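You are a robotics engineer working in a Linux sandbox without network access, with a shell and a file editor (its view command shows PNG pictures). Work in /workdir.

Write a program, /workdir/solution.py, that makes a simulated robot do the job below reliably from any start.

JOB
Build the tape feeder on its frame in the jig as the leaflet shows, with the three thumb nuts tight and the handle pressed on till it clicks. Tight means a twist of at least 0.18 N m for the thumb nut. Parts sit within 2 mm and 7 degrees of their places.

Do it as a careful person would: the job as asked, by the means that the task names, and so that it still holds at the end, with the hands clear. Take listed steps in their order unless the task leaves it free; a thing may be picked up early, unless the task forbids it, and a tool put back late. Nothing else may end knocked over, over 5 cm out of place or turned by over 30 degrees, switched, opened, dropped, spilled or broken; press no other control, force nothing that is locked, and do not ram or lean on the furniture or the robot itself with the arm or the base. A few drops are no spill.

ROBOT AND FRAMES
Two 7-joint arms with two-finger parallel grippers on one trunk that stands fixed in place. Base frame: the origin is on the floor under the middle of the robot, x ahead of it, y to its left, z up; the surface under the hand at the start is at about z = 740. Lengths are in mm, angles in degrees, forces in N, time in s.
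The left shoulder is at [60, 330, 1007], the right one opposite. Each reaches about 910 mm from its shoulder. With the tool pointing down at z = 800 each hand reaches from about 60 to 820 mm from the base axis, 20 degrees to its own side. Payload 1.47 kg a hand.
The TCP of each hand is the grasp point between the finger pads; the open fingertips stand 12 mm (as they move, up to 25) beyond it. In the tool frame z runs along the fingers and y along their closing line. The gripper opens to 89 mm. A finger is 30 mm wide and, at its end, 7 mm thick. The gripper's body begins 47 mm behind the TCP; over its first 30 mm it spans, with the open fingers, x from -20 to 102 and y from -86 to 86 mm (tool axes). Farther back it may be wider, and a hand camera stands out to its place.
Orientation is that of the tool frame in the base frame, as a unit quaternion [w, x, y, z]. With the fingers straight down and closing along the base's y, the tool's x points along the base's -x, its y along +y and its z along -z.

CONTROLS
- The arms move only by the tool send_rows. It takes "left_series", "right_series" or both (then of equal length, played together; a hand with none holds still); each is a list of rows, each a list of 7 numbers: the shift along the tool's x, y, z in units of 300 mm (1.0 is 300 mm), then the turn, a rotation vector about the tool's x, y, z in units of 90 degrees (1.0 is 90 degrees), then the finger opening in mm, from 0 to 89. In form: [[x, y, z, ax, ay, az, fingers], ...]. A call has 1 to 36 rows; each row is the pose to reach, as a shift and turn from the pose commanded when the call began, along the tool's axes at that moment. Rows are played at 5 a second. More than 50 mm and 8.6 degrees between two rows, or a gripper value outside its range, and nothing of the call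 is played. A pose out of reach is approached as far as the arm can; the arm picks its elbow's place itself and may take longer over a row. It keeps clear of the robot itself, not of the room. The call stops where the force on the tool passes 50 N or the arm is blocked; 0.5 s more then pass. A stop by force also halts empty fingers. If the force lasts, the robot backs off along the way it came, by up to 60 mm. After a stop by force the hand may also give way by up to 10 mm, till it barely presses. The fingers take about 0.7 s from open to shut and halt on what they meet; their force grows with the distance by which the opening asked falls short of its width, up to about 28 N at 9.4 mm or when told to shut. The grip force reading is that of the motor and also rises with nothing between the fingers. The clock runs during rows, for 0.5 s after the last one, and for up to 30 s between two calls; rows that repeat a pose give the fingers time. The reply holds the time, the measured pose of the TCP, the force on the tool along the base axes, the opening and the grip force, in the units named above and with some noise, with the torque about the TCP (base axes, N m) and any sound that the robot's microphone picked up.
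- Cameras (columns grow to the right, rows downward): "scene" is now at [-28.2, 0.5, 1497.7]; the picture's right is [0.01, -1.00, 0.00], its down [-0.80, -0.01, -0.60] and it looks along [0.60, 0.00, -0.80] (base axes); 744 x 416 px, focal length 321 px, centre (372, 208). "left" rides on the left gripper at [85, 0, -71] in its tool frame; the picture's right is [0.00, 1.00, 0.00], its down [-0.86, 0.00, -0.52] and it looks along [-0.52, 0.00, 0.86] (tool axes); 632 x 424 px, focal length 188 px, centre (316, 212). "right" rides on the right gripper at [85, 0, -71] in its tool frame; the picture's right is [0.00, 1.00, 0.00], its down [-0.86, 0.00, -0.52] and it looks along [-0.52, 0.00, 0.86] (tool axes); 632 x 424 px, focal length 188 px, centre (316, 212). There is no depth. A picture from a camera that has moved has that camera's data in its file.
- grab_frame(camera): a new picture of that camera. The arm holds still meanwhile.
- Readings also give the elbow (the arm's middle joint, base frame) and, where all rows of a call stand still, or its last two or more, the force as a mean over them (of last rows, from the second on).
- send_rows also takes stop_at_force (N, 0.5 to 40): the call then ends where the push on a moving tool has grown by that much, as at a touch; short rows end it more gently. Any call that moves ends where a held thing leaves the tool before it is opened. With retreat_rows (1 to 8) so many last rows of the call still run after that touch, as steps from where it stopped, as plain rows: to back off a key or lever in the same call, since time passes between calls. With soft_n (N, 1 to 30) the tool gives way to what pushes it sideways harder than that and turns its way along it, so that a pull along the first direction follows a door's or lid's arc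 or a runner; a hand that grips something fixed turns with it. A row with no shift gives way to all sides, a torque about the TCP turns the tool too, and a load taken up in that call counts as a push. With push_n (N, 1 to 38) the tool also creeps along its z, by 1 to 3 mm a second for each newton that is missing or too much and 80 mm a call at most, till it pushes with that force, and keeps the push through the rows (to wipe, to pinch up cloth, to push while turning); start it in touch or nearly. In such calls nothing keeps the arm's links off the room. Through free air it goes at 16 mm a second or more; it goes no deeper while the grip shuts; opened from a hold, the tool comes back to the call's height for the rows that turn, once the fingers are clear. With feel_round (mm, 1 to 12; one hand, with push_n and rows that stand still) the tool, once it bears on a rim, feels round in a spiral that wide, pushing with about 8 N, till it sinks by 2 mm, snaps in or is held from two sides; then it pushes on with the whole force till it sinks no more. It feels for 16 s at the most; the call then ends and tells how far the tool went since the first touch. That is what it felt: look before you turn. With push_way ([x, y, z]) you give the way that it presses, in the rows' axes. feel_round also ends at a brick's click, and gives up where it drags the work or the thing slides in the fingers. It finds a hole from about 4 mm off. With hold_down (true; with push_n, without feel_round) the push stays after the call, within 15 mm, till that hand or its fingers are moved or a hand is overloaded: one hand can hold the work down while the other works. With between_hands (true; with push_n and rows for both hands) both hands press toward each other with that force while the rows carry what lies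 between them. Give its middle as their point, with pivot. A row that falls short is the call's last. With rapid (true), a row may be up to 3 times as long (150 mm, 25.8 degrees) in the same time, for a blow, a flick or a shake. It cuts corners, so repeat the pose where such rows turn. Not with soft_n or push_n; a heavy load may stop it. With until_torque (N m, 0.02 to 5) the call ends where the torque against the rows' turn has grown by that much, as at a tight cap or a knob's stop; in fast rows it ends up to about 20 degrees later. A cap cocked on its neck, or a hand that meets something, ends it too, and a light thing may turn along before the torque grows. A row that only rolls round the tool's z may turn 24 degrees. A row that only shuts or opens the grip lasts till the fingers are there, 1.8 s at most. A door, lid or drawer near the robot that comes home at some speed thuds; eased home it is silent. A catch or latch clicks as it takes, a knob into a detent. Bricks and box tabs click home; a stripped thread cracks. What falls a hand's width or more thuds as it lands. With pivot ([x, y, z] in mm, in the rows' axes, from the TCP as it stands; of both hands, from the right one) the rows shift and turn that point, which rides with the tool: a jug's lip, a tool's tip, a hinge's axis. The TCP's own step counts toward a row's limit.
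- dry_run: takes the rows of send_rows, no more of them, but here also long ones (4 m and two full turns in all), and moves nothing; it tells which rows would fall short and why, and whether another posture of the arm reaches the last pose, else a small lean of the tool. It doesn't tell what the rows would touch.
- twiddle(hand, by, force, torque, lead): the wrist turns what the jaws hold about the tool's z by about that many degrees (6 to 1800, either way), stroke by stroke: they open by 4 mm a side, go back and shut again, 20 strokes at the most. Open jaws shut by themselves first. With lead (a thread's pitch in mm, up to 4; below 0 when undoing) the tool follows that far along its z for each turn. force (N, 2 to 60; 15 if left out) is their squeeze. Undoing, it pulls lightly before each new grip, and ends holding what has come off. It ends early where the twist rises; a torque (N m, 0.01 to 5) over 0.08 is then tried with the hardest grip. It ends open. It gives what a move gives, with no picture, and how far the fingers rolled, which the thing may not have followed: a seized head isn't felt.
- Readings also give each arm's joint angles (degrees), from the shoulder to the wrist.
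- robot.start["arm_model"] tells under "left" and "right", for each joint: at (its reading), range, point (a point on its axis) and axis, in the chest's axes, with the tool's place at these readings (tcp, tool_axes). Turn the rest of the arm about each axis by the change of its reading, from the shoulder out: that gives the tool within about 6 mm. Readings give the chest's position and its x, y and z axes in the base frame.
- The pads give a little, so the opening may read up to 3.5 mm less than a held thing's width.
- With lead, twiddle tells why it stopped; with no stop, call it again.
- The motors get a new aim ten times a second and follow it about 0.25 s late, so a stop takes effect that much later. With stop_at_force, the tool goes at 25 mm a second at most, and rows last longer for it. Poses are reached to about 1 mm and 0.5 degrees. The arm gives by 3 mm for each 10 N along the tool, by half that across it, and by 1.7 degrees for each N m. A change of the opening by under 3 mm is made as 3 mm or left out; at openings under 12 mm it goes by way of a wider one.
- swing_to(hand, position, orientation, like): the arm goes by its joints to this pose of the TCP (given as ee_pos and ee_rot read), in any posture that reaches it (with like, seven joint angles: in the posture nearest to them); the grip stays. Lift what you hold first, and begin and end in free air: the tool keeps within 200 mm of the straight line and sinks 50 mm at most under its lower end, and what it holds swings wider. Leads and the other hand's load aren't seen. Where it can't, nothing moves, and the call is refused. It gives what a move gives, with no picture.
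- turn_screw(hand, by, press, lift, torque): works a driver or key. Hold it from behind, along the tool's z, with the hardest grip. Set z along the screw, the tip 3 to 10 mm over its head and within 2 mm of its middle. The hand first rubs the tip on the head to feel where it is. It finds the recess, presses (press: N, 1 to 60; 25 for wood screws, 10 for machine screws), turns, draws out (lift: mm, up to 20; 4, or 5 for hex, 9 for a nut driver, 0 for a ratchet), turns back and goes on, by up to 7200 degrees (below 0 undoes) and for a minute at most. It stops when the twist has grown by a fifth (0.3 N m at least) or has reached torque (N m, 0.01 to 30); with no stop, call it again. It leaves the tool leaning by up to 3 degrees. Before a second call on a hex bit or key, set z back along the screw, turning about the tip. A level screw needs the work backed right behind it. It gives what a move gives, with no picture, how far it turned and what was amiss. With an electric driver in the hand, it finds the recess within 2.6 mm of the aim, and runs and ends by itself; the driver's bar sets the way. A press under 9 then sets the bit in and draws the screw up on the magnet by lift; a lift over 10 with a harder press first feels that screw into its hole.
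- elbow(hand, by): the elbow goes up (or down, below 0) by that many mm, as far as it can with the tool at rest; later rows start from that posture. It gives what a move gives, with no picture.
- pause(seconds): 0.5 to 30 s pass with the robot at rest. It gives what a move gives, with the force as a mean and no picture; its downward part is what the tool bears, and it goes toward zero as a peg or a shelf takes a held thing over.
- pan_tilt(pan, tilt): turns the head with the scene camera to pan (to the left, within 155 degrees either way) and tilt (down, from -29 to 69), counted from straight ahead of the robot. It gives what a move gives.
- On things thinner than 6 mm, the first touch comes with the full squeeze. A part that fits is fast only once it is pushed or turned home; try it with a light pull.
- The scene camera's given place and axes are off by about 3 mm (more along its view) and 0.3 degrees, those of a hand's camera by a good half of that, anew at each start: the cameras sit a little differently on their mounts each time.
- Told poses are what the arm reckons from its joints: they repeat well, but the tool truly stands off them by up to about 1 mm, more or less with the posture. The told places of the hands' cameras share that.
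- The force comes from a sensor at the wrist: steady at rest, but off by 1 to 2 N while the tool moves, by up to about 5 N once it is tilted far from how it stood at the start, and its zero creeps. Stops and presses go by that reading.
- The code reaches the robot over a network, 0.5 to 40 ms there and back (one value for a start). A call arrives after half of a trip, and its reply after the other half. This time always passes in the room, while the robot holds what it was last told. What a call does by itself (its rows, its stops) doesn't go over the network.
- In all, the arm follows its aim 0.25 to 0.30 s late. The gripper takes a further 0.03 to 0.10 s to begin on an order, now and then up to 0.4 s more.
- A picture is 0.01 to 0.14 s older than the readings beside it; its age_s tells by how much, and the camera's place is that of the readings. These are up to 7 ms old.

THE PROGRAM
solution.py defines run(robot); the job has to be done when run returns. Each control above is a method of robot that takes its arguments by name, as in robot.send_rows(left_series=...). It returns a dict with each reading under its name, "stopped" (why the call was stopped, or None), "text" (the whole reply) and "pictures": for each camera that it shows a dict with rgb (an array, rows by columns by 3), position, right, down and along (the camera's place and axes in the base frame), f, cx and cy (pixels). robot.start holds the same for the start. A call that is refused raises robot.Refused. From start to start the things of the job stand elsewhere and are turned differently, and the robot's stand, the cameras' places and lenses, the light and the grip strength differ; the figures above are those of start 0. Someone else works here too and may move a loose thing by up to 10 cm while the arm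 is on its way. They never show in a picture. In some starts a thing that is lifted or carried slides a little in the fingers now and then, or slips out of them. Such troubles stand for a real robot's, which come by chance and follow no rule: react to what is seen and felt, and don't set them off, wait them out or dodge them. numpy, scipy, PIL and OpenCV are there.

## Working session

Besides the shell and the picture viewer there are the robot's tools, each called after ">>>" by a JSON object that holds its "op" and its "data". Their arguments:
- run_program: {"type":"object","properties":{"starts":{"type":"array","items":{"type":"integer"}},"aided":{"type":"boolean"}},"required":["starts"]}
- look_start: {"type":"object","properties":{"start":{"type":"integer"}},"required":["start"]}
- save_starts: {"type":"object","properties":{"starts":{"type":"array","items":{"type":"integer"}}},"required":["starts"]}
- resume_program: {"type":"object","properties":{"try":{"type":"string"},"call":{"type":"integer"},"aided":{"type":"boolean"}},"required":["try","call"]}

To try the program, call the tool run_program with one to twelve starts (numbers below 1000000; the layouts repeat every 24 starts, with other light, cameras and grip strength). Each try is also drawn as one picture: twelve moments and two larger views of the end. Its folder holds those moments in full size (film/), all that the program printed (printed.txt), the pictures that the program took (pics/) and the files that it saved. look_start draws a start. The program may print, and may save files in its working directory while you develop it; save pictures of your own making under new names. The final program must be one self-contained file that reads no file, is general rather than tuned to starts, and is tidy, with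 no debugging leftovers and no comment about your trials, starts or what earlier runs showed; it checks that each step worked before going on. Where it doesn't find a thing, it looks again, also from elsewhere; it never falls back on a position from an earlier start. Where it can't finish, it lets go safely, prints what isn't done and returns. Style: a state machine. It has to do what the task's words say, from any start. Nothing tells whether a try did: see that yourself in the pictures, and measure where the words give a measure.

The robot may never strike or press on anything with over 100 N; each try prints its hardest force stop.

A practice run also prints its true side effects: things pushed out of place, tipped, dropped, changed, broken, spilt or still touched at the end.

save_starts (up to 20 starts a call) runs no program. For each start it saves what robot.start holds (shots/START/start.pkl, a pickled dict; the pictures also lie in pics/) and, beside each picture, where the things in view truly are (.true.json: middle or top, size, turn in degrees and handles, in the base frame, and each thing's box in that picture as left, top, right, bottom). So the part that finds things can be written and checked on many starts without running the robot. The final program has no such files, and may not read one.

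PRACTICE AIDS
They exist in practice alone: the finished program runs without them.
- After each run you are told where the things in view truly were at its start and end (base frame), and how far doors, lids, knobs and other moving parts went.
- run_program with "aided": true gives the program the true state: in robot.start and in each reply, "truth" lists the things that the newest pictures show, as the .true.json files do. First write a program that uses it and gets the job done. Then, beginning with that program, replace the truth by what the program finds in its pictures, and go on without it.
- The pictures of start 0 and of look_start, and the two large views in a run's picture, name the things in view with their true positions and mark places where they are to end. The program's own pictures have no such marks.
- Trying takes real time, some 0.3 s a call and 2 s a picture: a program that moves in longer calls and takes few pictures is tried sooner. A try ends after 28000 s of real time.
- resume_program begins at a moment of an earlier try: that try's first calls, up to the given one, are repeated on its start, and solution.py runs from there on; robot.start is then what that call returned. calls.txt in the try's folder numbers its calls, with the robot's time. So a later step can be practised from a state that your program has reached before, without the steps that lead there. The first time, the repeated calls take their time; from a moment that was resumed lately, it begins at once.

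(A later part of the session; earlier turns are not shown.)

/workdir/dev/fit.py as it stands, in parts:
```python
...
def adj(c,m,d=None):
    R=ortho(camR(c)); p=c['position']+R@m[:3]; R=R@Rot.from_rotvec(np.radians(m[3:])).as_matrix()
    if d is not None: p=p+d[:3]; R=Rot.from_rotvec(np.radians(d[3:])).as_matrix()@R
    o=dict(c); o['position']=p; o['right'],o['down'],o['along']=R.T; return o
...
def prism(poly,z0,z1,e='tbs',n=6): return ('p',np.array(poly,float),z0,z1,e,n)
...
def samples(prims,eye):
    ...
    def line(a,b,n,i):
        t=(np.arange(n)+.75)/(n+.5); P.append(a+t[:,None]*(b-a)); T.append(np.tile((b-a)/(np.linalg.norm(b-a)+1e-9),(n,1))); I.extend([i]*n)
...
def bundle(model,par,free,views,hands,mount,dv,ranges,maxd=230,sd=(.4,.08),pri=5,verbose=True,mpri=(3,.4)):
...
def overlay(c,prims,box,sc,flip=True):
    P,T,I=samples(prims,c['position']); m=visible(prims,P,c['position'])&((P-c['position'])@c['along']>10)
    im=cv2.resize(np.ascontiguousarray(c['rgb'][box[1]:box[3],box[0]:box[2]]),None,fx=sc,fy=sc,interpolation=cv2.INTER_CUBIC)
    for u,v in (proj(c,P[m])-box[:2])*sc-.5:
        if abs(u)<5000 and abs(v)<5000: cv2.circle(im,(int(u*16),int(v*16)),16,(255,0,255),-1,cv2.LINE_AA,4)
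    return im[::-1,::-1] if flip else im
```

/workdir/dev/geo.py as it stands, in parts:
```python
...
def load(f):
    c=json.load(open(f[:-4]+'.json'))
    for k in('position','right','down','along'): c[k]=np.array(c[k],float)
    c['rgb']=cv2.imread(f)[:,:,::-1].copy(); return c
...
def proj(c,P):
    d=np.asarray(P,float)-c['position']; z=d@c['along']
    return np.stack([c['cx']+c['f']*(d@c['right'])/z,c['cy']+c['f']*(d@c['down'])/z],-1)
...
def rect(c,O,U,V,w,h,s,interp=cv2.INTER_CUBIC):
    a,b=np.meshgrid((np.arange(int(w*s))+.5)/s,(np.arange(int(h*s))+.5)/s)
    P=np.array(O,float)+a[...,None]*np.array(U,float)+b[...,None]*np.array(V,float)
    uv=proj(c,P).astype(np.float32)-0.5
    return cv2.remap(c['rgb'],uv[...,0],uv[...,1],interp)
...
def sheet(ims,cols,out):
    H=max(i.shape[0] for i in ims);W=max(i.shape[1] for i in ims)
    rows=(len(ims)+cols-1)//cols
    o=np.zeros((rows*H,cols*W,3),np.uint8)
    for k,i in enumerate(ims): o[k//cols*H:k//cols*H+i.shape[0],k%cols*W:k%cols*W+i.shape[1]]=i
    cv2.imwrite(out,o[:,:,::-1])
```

View /tmp/yellow.png

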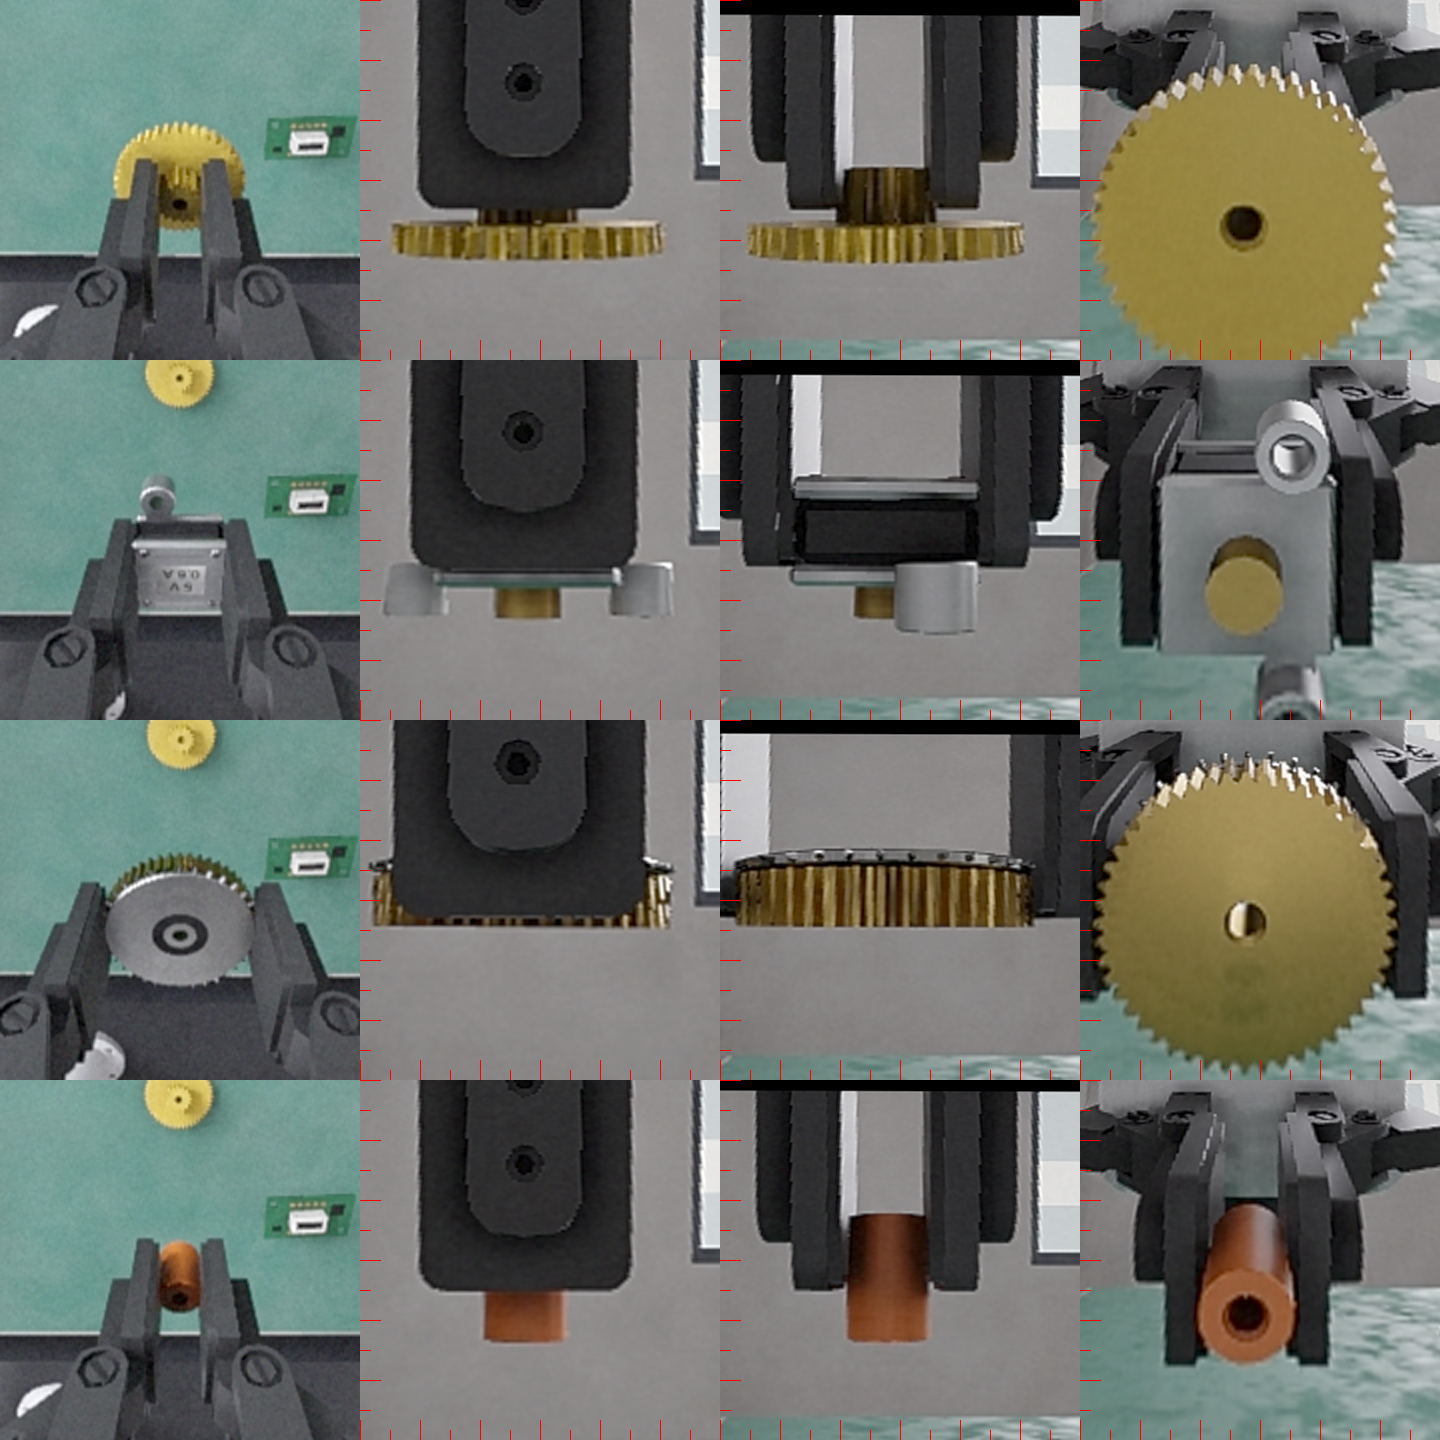

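View /tmp/nut.png

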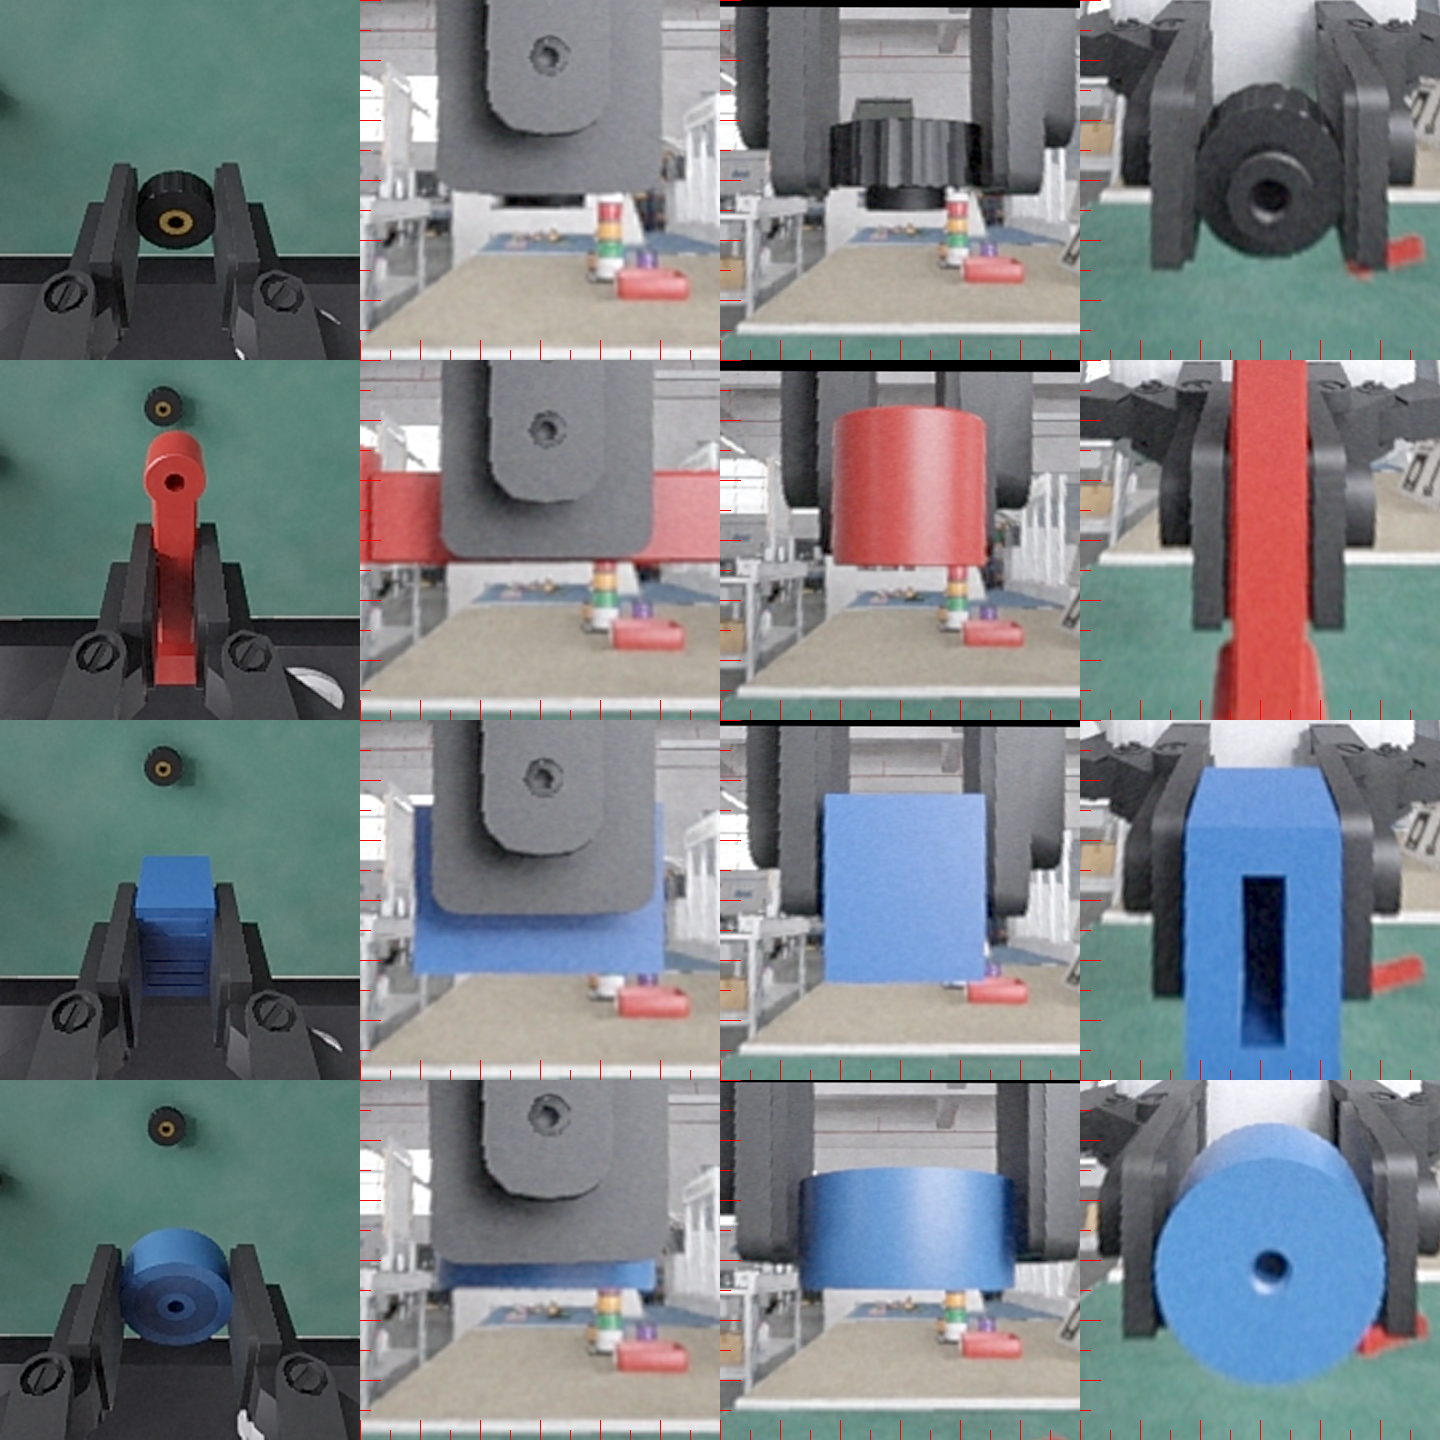

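```bash
cd /workdir/dev; cat > g4.py <<'E'
from fit import *
import pickle
L=pickle.load(open('/workdir/runs/006_start0/log.pkl','rb'))
par,mount,dv=pickle.load(open('frame1.pkl','rb'))
V=lambda name:[adj(c,mount[h]) for n,h,c in L if n==name]
def local(c,x,y,yaw,z,w,h,s,tick=5):
    a=np.radians(yaw);U=np.array([np.cos(a),np.sin(a),0]);W=np.array([np.sin(a),-np.cos(a),0])
    im=rect(c,np.array([x,y,z])-U*w/2-W*h/2,U,W,w,h,s).copy()
    for j in range(-200,201,tick):
        l=16 if j==0 else (9 if j%(2*tick)==0 else 4)
        cv2.line(im,(int((j+w/2)*s),0),(int((j+w/2)*s),l),(255,0,0)); cv2.line(im,(0,int((j+h/2)*s)),(l,int((j+h/2)*s)),(255,0,0))
    return im
if __name__=='__main__':
    c=V('cover')
    sheet([local(c[3],703,-25,-87,743,330,120,4.5,10),local(c[1],703,-25,-87,757,330,120,4.5,10)],1,'/tmp/a.png')
    sheet([local(V('card')[0],345,104,-87,742,80,60,6),local(V('card')[0],345,104,-87,753,80,60,6),local(V('stepper')[1],640,503,125,761,80,60,6),local(V('stepper')[1],640,503,125,748,80,60,6),local(V('lever')[0],550,-467,146,755,100,40,4.8),local(V('lever')[0],550,-467,146,759,100,40,4.8)],3,'/tmp/b.png')
E
python3 g4.py
```

```text
(no output)
```

View /tmp/a.png

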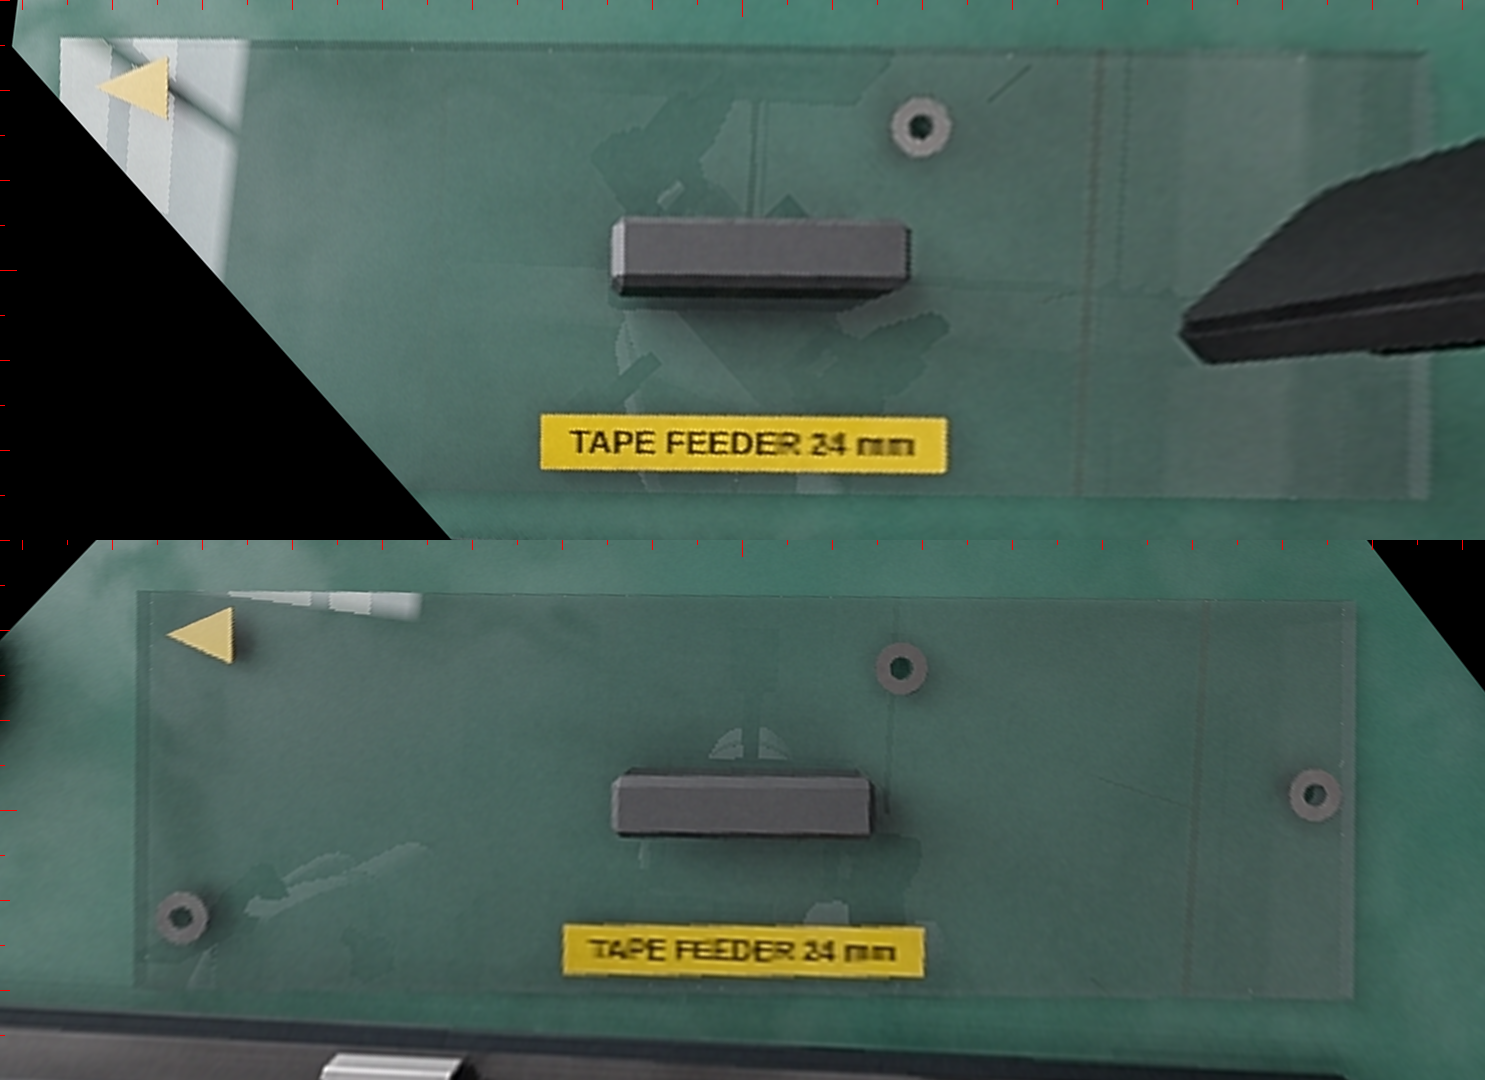

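View /tmp/b.png

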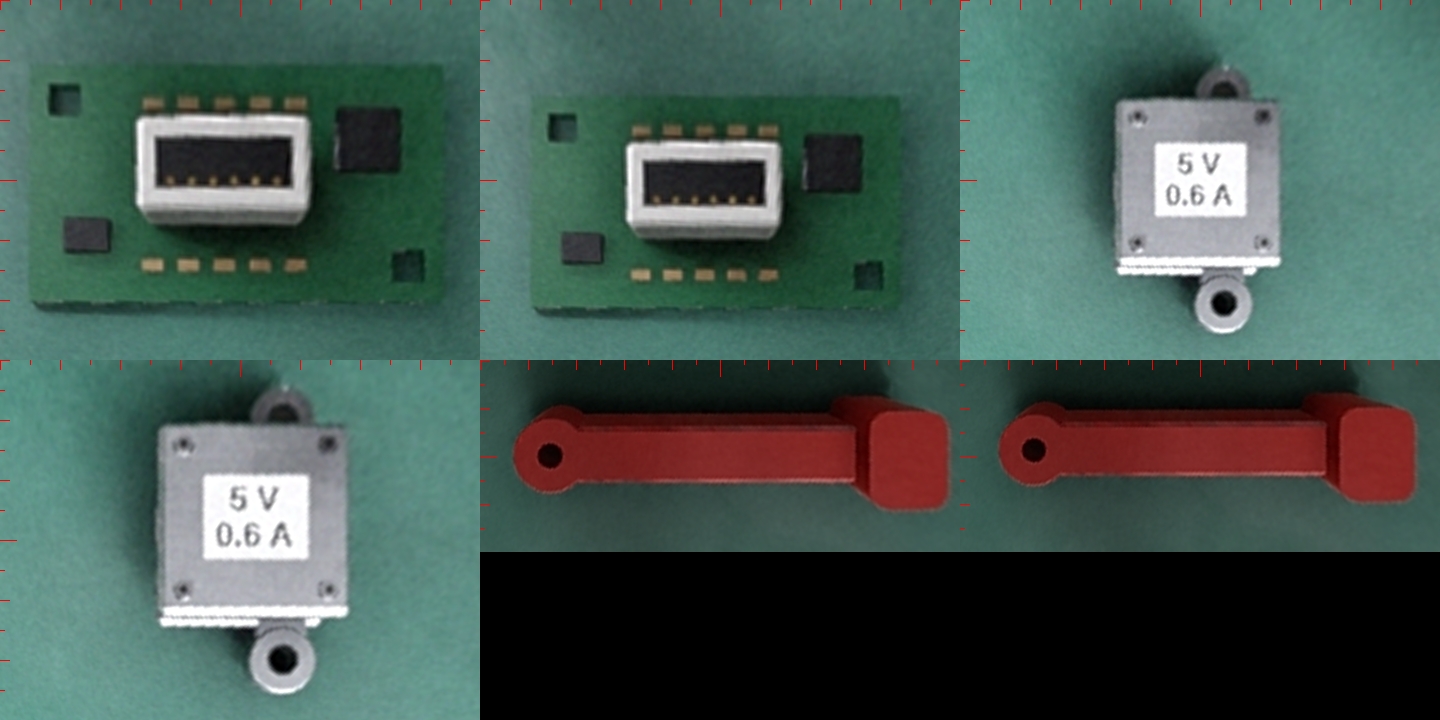

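```bash
cd /workdir/dev; cat > g5.py <<'E'
from g4 import *
def place(M,x,y,yaw):
    a=np.radians(yaw);R=np.array([[np.cos(a),-np.sin(a)],[np.sin(a),np.cos(a)]]);t=np.array([x,y]);O=[]
    for p in M:
        if p[0]=='c': q=R@[p[1],p[2]]+t;O.append(('c',q[0],q[1],p[3],p[4]+Z[0],p[5]+Z[0],p[6],p[7]))
        else: O.append(('p',p[1]@R.T+t,p[2]+Z[0],p[3]+Z[0],p[4],p[5]))
    return O
Z=[740]
def cb(x,y,w,h,z0,z1,e='t',n=6): return box(x-w/2,x+w/2,y-h/2,y+h/2,z0,z1,e,n)
ring=lambda x,y,r,z,n=16:cyl(x,y,r,z,z,'t',n)
J={
'white':(dict(x=741,y=450,a=0,R=19.8,z1=4,r=7,h=2.5),lambda p:[cyl(0,0,p['R'],0,p['z1'],'t',60),cyl(0,0,p['r'],4,20.5,'ts',24),ring(0,0,p['h'],20.5)]),
'yellow':(dict(x=586,y=223,a=0,R=20.8,z1=5,r=7,h=2.5),lambda p:[cyl(0,0,p['R'],0,p['z1'],'t',60),cyl(0,0,p['r'],5,14,'ts',24),ring(0,0,p['h'],14)]),
'sprocket':(dict(x=726,y=193,a=0,R=22.3,r1=8,r2=4.7,h=2.4),lambda p:[cyl(0,0,p['R'],0,10,'t',60),ring(0,0,p['r1'],10),ring(0,0,p['r2'],10),ring(0,0,p['h'],10)]),
'roller':(dict(x=511,y=222,a=0,R=7,h=2.5),lambda p:[cyl(0,0,p['R'],0,20.5,'tbs',24),ring(0,0,p['h'],20.5)]),
'pinch':(dict(x=611,y=-372,a=0,R=11,h=2.5),lambda p:[cyl(0,0,p['R'],0,17,'tbs',24),ring(0,0,p['h'],17)]),
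'peel':(dict(x=743,y=-240,a=0,R=18,r1=13,r2=6,h=2.5),lambda p:[cyl(0,0,p['R'],0,17,'tbs',40),ring(0,0,p['r1'],17),ring(0,0,p['r2'],17),ring(0,0,p['h'],17)]),
'nut':(dict(x=430,y=-189,a=0,R=12.7,r1=5,h=2.5),lambda p:[cyl(0,0,p['R'],3.5,14,'tbs',40),ring(0,0,p['r1'],14),ring(0,0,p['h'],14)]),
'handle':(dict(x=563,y=-230,a=-4,w=38,d=22,z=25.5),lambda p:[cb(0,0,p['w'],p['d'],0,p['z'],'tbs',8)]),
'stepper':(dict(x=640,y=503,a=125,w=27.5,lw=15,ld=12,ex=5,ey=20,er=5.2,ez=8,h=2.4,ey2=20,ex2=5),lambda p:[cb(0,0,p['w'],p['w'],5,21,'t',10),cb(0,0,p['lw'],p['ld'],21,21),cyl(p['ex'],p['ey'],p['er'],0,p['ez'],'ts',20),cyl(p['ex2'],-p['ey2'],p['er'],0,p['ez'],'ts',20),ring(p['ex'],p['ey'],p['h'],p['ez']),ring(p['ex2'],-p['ey2'],p['h'],p['ez'])]),
'card':(dict(x=345,y=104,a=-87,w=70,d=40,cx=-2.5,cy=0,cw=26,cd=14,iw=20,id=8,bx=21,by=6,bw=10,bz=3.5,sx=-25,sy=-9,sw=7,sd=5.5,hx=29,hy=14,hw=5),lambda p:[cb(0,0,p['w'],p['d'],0,1.8,'t',12),cb(p['cx'],p['cy'],p['cw'],p['cd'],1.8,12.2,'tbs'),cb(p['cx'],p['cy'],p['iw'],p['id'],12.8,12.8),cb(p['bx'],p['by'],p['bw'],p['bw'],2,p['bz']),cb(p['sx'],p['sy'],p['sw'],p['sd'],2,3),cb(-p['hx'],p['hy'],p['hw'],p['hw'],1.8,1.8,n=3),cb(p['hx'],-p['hy'],p['hw'],p['hw'],1.8,1.8,n=3)]),
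'lever':(dict(x=550,y=-467,a=146,R=8,h=2.5,z=14,d=12,hx=37,hw=16,hd=20,hz=18.5),lambda p:[cyl(-37,0,p['R'],0,p['z'],'tbs',20),ring(-37,0,p['h'],p['z']),cb(0,0,66,p['d'],0,p['z']-.3,'tb',14),cb(p['hx'],0,p['hw'],p['hd'],0,p['hz'],'tb',4)]),
'cover':(dict(x=703,y=-25,a=-87,w=306,d=100,bx=0,by=0,bw=60,bd=14,bz=16.5,lx=0,ly=-39,lw=90,ld=13,ro=6.7,ri=3,x1=-141,y1=-32,x2=39,y2=32,x3=143,y3=1,t0=-143,t1=-127,ty=39,tw=7),lambda p:[cb(0,0,p['w'],p['d'],3,3,'t',20),cb(p['bx'],p['by'],p['bw'],p['bd'],3,p['bz'],'tb',8),cb(p['lx'],p['ly'],p['lw'],p['ld'],3,3,'t',8),prism([(p['t0'],p['ty']),(p['t1'],p['ty']-p['tw']),(p['t1'],p['ty']+p['tw'])],3,3,'t')]+[ring(p['x%d'%i],p['y%d'%i],p[r],3) for i in(1,2,3) for r in('ro','ri')]),
}
ims=[]
for name,(p,f) in J.items():
    C=[(h,c) for n,h,c in L if n==name];Vs=[c for h,c in C];Hs=[h for h,c in C];m={Hs[0]:mount[Hs[0]].copy()}
    Vs=[adj(c,m[Hs[0]]) for c in Vs]; m={Hs[0]:np.zeros(6)};d=np.zeros((len(Vs),6))
    mod=lambda q:place(f(q),q['x'],q['y'],q['a'])
    bundle(mod,p,['x','y','a'],Vs,Hs,m,d,[4,3,3,2],verbose=False,mpri=(.01,.001))
    bundle(mod,p,list(p),Vs,Hs,m,d,[3,2,2,1.5,1.5,1.5],verbose=False,mpri=(.01,.001))
    print(name,{k:round(float(v),2) for k,v in p.items()},np.abs(d[:,:3]).max(0).round(2),d[:,2].mean().round(2))
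    c=adj(Vs[1],m[Hs[0]],d[1]);u,v=proj(c,[p['x'],p['y'],750]).astype(int);w=70 if name in('lever','card','cover') else 45
    ims.append(overlay(c,mod(p),np.array([u-w,max(v-w,0),u+w,v+w]),150/w))
sheet(ims,6,'/tmp/a.png')
E
python3 g5.py
```

```text
white {'x': 740.49, 'y': 449.35, 'a': 0.0, 'R': 20.61, 'z1': 5.36, 'r': 7.16, 'h': 2.44} [0.67 0.36 0.53] 0.15
yellow {'x': 585.93, 'y': 222.75, 'a': 0.0, 'R': 21.48, 'z1': 6.89, 'r': 7.22, 'h': 2.38} [0.25 0.09 0.43] 0.04
sprocket {'x': 725.79, 'y': 192.85, 'a': 0.0, 'R': 23.19, 'r1': 8.85, 'r2': 5.01, 'h': 2.43} [0.25 0.22 0.29] 0.05
roller {'x': 510.86, 'y': 222.33, 'a': 0.0, 'R': 6.93, 'h': 2.41} [0.37 0.35 0.14] 0.06
pinch {'x': 610.46, 'y': -371.04, 'a': 0.0, 'R': 10.86, 'h': 2.56} [0.42 0.2  0.44] 0.04
peel {'x': 742.65, 'y': -239.78, 'a': 0.0, 'R': 17.79, 'r1': 12.92, 'r2': 5.91, 'h': 2.57} [0.34 0.48 0.44] 0.09
nut {'x': 429.36, 'y': -188.31, 'a': 0.0, 'R': 12.61, 'r1': 4.96, 'h': 2.67} [0.44 0.35 0.16] 0.1
handle {'x': 562.97, 'y': -229.62, 'a': -3.87, 'w': 37.94, 'd': 22.01, 'z': 25.72} [0.51 0.24 0.24] -0.01
stepper {'x': 639.78, 'y': 503.09, 'a': 124.99, 'w': 27.42, 'lw': 14.18, 'ld': 12.07, 'ex': 5.69, 'ey': 19.77, 'er': 5.16, 'ez': 6.57, 'h': 2.69, 'ey2': 19.94, 'ex2': 5.97} [0.49 0.43 0.3 ] 0.14
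card {'x': 344.43, 'y': 104.4, 'a': -87.14, 'w': 69.56, 'd': 39.74, 'cx': -2.02, 'cy': -0.01, 'cw': 25.85, 'cd': 13.92, 'iw': 20.59, 'id': 7.74, 'bx': 21.87, 'by': 6.89, 'bw': 10.96, 'bz': 2.62, 'sx': -24.61, 'sy': -9.02, 'sw': 7.9, 'sd': 5.88, 'hx': 28.78, 'hy': 13.85, 'hw': 5.39} [0.23 0.16 0.2 ] -0.0
lever {'x': 549.79, 'y': -465.65, 'a': 146.26, 'R': 7.97, 'h': 2.61, 'z': 14.08, 'd': 12.01, 'hx': 36.71, 'hw': 15.97, 'hd': 19.83, 'hz': 18.27} [0.61 0.37 0.9 ] 0.04
cover {'x': 702.97, 'y': -25.46, 'a': -87.48, 'w': 304.9, 'd': 99.75, 'bx': -0.13, 'by': 0.08, 'bw': 59.74, 'bd': 13.96, 'bz': 14.99, 'lx': -0.02, 'ly': -38.89, 'lw': 90.08, 'ld': 12.23, 'ro': 6.41, 'ri': 2.74, 'x1': -140.7, 'y1': -31.81, 'x2': 38.87, 'y2': 31.88, 'x3': 142.54, 'y3': 0.98, 't0': -144.89, 't1': -128.68, 'ty': 38.97, 'tw': 7.09} [0.31 0.72 0.31] 0.1
```

View /tmp/a.png

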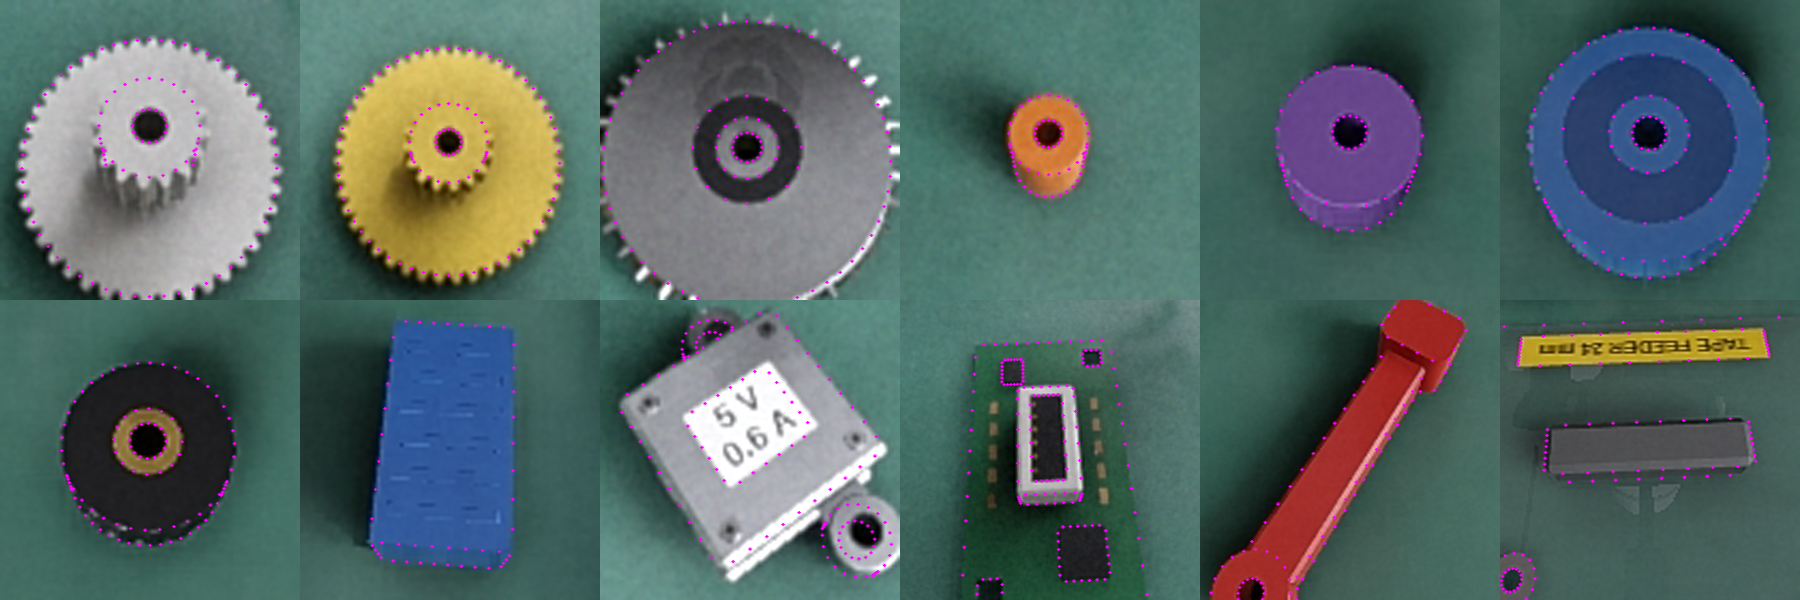

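```bash
mkdir -p /workdir/src; cd /workdir/src; cat > 00_head.py <<'E'
"""Builds the tape feeder on its frame, in the order of the leaflet.

Lengths are in mm, angles in degrees, forces in N. A pose is a 4 x 4 matrix. A stance is a hand's
[x, y, z, yaw, tilt]: its TCP, its turn about the vertical and its lean about the closing line.
The hand's own axes have z up along the fingers, y along the closing line and the camera at -x.
"""
import itertools
import math
from dataclasses import dataclass, field
from enum import Enum, auto
from functools import cached_property

import cv2
import numpy as np
from scipy.spatial.transform import Rotation

BENCH_Z = 740.0


# ---------------------------------------------------------------- geometry

def pose_of(x, y, z, yaw=0.0, tilt=0.0):
    c, s = math.cos(math.radians(yaw)), math.sin(math.radians(yaw))
    ct, st = math.cos(math.radians(tilt)), math.sin(math.radians(tilt))
    return np.array([[c * ct, -s, c * st, x], [s * ct, c, s * st, y], [-st, 0, ct, z], [0, 0, 0, 1]])


def twist(values):
    """The pose of a shift (three values) and a rotation vector (three more)."""
    pose = np.eye(4)
    pose[:3, :3] = cv2.Rodrigues(np.radians(np.asarray(values[3:], float)))[0]
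    pose[:3, 3] = values[:3]
    return pose


def inverse(pose):
    return np.linalg.inv(pose)


def apply(pose, points):
    return np.asarray(points, float) @ pose[:3, :3].T + pose[:3, 3]


def yaw_of(pose):
    return math.degrees(math.atan2(-pose[0, 1], pose[1, 1]))


def lean_of(pose):
    return math.degrees(math.acos(np.clip(pose[2, 2], -1, 1)))


def wrap(angle, period=360.0):
    return (angle + period / 2) % period - period / 2


def apart(a, b):
    """The level distance between two poses."""
    return float(np.linalg.norm(a[:2, 3] - b[:2, 3]))


@dataclass
class Prism:
    """An upright convex prism; without height it is a mark on a face.

    `edges` tells which of its edges show in pictures: t(op), b(ottom), s(ides).
    """
    outline: np.ndarray
    low: float
    high: float
    edges: str = "t"


def disc(x, y, radius, low, high, edges="t", sides=None):
    count = sides or int(np.clip(2.4 * radius, 12, 48))
    angles = np.arange(count) * 2 * np.pi / count
    reach = radius / math.cos(math.pi / count)
    corners = np.stack([x + reach * np.sin(angles), y - reach * np.cos(angles)], 1)
    return Prism(corners, low, high, edges)


def block(x, y, length, width, low, high, edges="t"):
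    corners = np.array([[-1, -1], [1, -1], [1, 1], [-1, 1]]) * [length / 2, width / 2] + [x, y]
    return Prism(corners, low, high, edges)


def ring(x, y, radius, z):
    return disc(x, y, radius, z, z)


class Shape:
    """A thing made of prisms: tells its visible edges, what it hides and how near points are."""

    def __init__(self, *prisms, spacing=2.5):
        planes, self.firsts, samples = [], [], []
        for prism in prisms:
            sides = np.roll(prism.outline, -1, 0) - prism.outline
            lengths = np.linalg.norm(sides, axis=1)
            ways = np.c_[sides / lengths[:, None], np.zeros(len(sides))]
            normals = np.cross(ways, [0, 0, 1])
            if prism.high > prism.low:
                self.firsts.append(len(planes))
                planes += [[*n, -n[:2] @ p] for n, p in zip(normals, prism.outline)]
                planes += [[0, 0, 1, -prism.high], [0, 0, -1, prism.low]]
            for i, corner in enumerate(prism.outline):
                for key, z in (("t", prism.high), ("b", prism.low)):
                    if key in prism.edges:
                        samples += [[[*(corner + f * sides[i]), z], ways[i], ways[i], -ways[i]]
                                    for f in self._spread(lengths[i], spacing)]
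                if "s" in prism.edges:
                    height = prism.high - prism.low
                    samples += [[[*corner, prism.low + f * height], [0, 0, 1], normals[i - 1], normals[i]]
                                for f in self._spread(height, spacing)]
        self.planes = np.array(planes, float)
        self.samples = np.array(samples, float).reshape(-1, 4, 3)
        self.corners = np.array([[*p, z] for prism in prisms for p in prism.outline
                                 for z in (prism.low, prism.high)])

    @staticmethod
    def _spread(length, spacing):
        count = max(1, round(length / spacing))
        return (np.arange(count) + 0.5) / count

    def distance(self, points):
        """How far each point is outside the shape, at the least; below zero inside."""
        depth = points @ self.planes[:, :3].T + self.planes[:, 3]
        return np.maximum.reduceat(depth, self.firsts, axis=1).min(1)

    def hides(self, points, eye):
        depth = points @ self.planes[:, :3].T + self.planes[:, 3] + 0.1
        slope = (eye - points) @ self.planes[:, :3].T
        slope[slope == 0] = 1e-9
        crossing = -depth / slope
        enter = np.maximum.reduceat(np.where(slope < 0, crossing, 0), self.firsts, axis=1)
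        leave = np.minimum.reduceat(np.where(slope > 0, crossing, 1), self.firsts, axis=1)
        return (np.maximum(enter, 0) < np.minimum(leave, 1)).any(1)

    def edges(self, eye):
        """Points on the edges that show from `eye`, and the edges' directions there."""
        points, ways, before, after = self.samples.transpose(1, 0, 2)
        sight = eye - points
        outline = (sight * before).sum(1) * (sight * after).sum(1) <= 0
        points, ways = points[outline], ways[outline]
        shown = ~self.hides(points, eye)
        return points[shown], ways[shown]

E
cat > 30_arm.py <<'E'

# ---------------------------------------------------------------- arms

TOOL_IN_HAND = np.diag([-1.0, 1.0, -1.0, 1.0])
SHOULDER = np.array([60.0, 330.0, 1007.0])
ARM_SPAN = (170.0, 644.0)       # from the shoulder to the wrist's centre
WRIST_OFFSET, HAND_LENGTH = 76.0, 247.0
FULL_OPEN = 89.0


class Setback(Exception):
    """Something went other than planned; the state machine takes stock and tries again."""


class Arm:
    def __init__(self, robot, side):
        self.robot, self.side = robot, side
        self.sign = 1 if side == "left" else -1
        self.shoulder = SHOULDER * [1, self.sign, 1]
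        self.home = np.array([340.0, 560.0 * self.sign, 950.0, 180.0, 0.0])
        self.mount = np.eye(4)      # where the camera truly is, from its told place
        self.read(robot.start)
        self.opening = min(self.width, FULL_OPEN)
        self.resync()

    def read(self, reply):
        w, x, y, z = reply[self.side + "_ee_rot"]
        tool = np.eye(4)
        tool[:3, :3] = Rotation.from_quat([x, y, z, w]).as_matrix()
        tool[:3, 3] = reply[self.side + "_ee_pos"]
        self.pose = tool @ TOOL_IN_HAND
        self.force = np.array(reply[self.side + "_force"], float)
        self.torque = np.array(reply[self.side + "_wrist_torque"], float)
        self.width = reply[self.side + "_gripper_width"]
        self.joints = reply[self.side + "_joint angles"]
        self.reply = reply

    def resync(self):
        """Takes the measured pose for the commanded one."""
        self.aim = self.pose.copy()
        position = self.pose[:3, 3]
        rough = self.bearing(position) + 180 + self.sign * self.joints[6]
        tilt = math.degrees(math.atan2(-self.pose[2, 0], self.pose[2, 2]))
        self.stance = np.array([*position, rough + wrap(yaw_of(self.pose) - rough), tilt])

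    def bearing(self, point):
        return math.degrees(math.atan2(point[1] - self.shoulder[1], point[0] - self.shoulder[0]))

    def stance_at(self, point, yaw, tilt=0.0):
        """The stance with that yaw which lies within the wrist's range."""
        middle = self.bearing(point) + 180
        return np.array([*point[:3], middle + wrap(yaw - middle), tilt])

    def rows(self, stances):
        origin = inverse(self.aim @ TOOL_IN_HAND)
        rows = []
        for stance in stances:
            step = origin @ pose_of(*stance) @ TOOL_IN_HAND
            turn = Rotation.from_matrix(step[:3, :3]).as_rotvec(degrees=True)
            rows.append([*(step[:3, 3] / 300).tolist(), *(turn / 90).tolist(), float(self.opening)])
        return {self.side + "_series": rows}

    def play(self, stances, **options):
        """Plays one row for each stance; tells whether the call was stopped."""
        self.read(self.robot.send_rows(**self.rows(stances), **options))
        self.stance = np.array(stances[-1], float)
        self.aim = pose_of(*self.stance)
        if self.reply["stopped"] or np.linalg.norm(self.pose[:3, 3] - self.stance[:3]) > 4:
            self.resync()
        return bool(self.reply["stopped"])

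    def move(self, *goals, step=40.0):
        """Goes through free air by way of the given stances."""
        path, at = [], self.stance
        for goal in goals:
            change = goal - at
            count = max(np.linalg.norm(change[:3]) / step, np.linalg.norm(change[3:]) / 8.0)
            count = max(1, math.ceil(count))
            path += [at + change * i / count for i in range(1, count + 1)] + [goal]
            at = goal
        while path:
            count = sum(1 for _ in itertools.takewhile(lambda s: abs(s[3] - self.stance[3]) < 170, path[:36]))
            piece, path = path[:count], path[count:]
            if self.play(piece) or np.linalg.norm(self.pose[:3, 3] - piece[-1][:3]) > 4:
                raise Setback(f"the {self.side} arm did not get through: {self.reply['stopped']}")

E
cat > /workdir/dev/e6.py <<'E'
import pickle
def run(robot):
    A={s:Arm(robot,s) for s in('left','right')}; log=[]
    def shot(a,tag):
        log.append((tag,a.side,a.pose,a.width,robot.grab_frame(camera=a.side)['pictures'][a.side]))
        print(tag,a.side,a.stance.round(1),(a.pose[:3,3]-a.stance[:3]).round(1),round(wrap(yaw_of(a.pose)-a.stance[3]),2),round(lean_of(a.pose)-a.stance[4],2),a.joints)
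    for a in A.values(): a.move(a.home)
    robot.pan_tilt(pan=0,tilt=50)
    r=robot.grab_frame(camera='scene'); log.append(('scene','scene',None,None,r['pictures']['scene']))
    T=r['truth']; T=T['things'] if isinstance(T,dict) else T
    fx,fy,_=[t for t in T if t['name']=='feeder frame'][0]['centre']
    pickle.dump(T,open('truth.pkl','wb'))
    a=A['left']
    for st in ([600,300,800,180,0],[900,300,770,180,0],[297,345,765,180,0],[250,345,765,180,0]):
        print(st,robot.dry_run(**a.rows([np.array(st,float)])))
    for a in A.values():
        s=a.sign
        for x,y,z,t in ((400,420,920,0),(560,420,920,0),(700,400,890,25),(700,140,890,25),(560,140,920,0),(400,140,920,0)):
            a.move(np.array([x,y*s,z,180,t],float)); shot(a,'survey')
        p=[fx,fy+21+s*90,830]
        for yaw in (180-90*s,180,180+90*s):
            a.move(a.stance_at(p,yaw)); shot(a,'cal')
        a.move(a.stance+[0,0,60,0,0],a.home)
    pickle.dump(log,open('log.pkl','wb'))
E
cd /workdir; cat src/00_head.py src/30_arm.py dev/e6.py > solution.py
```

```text
(no output)
```

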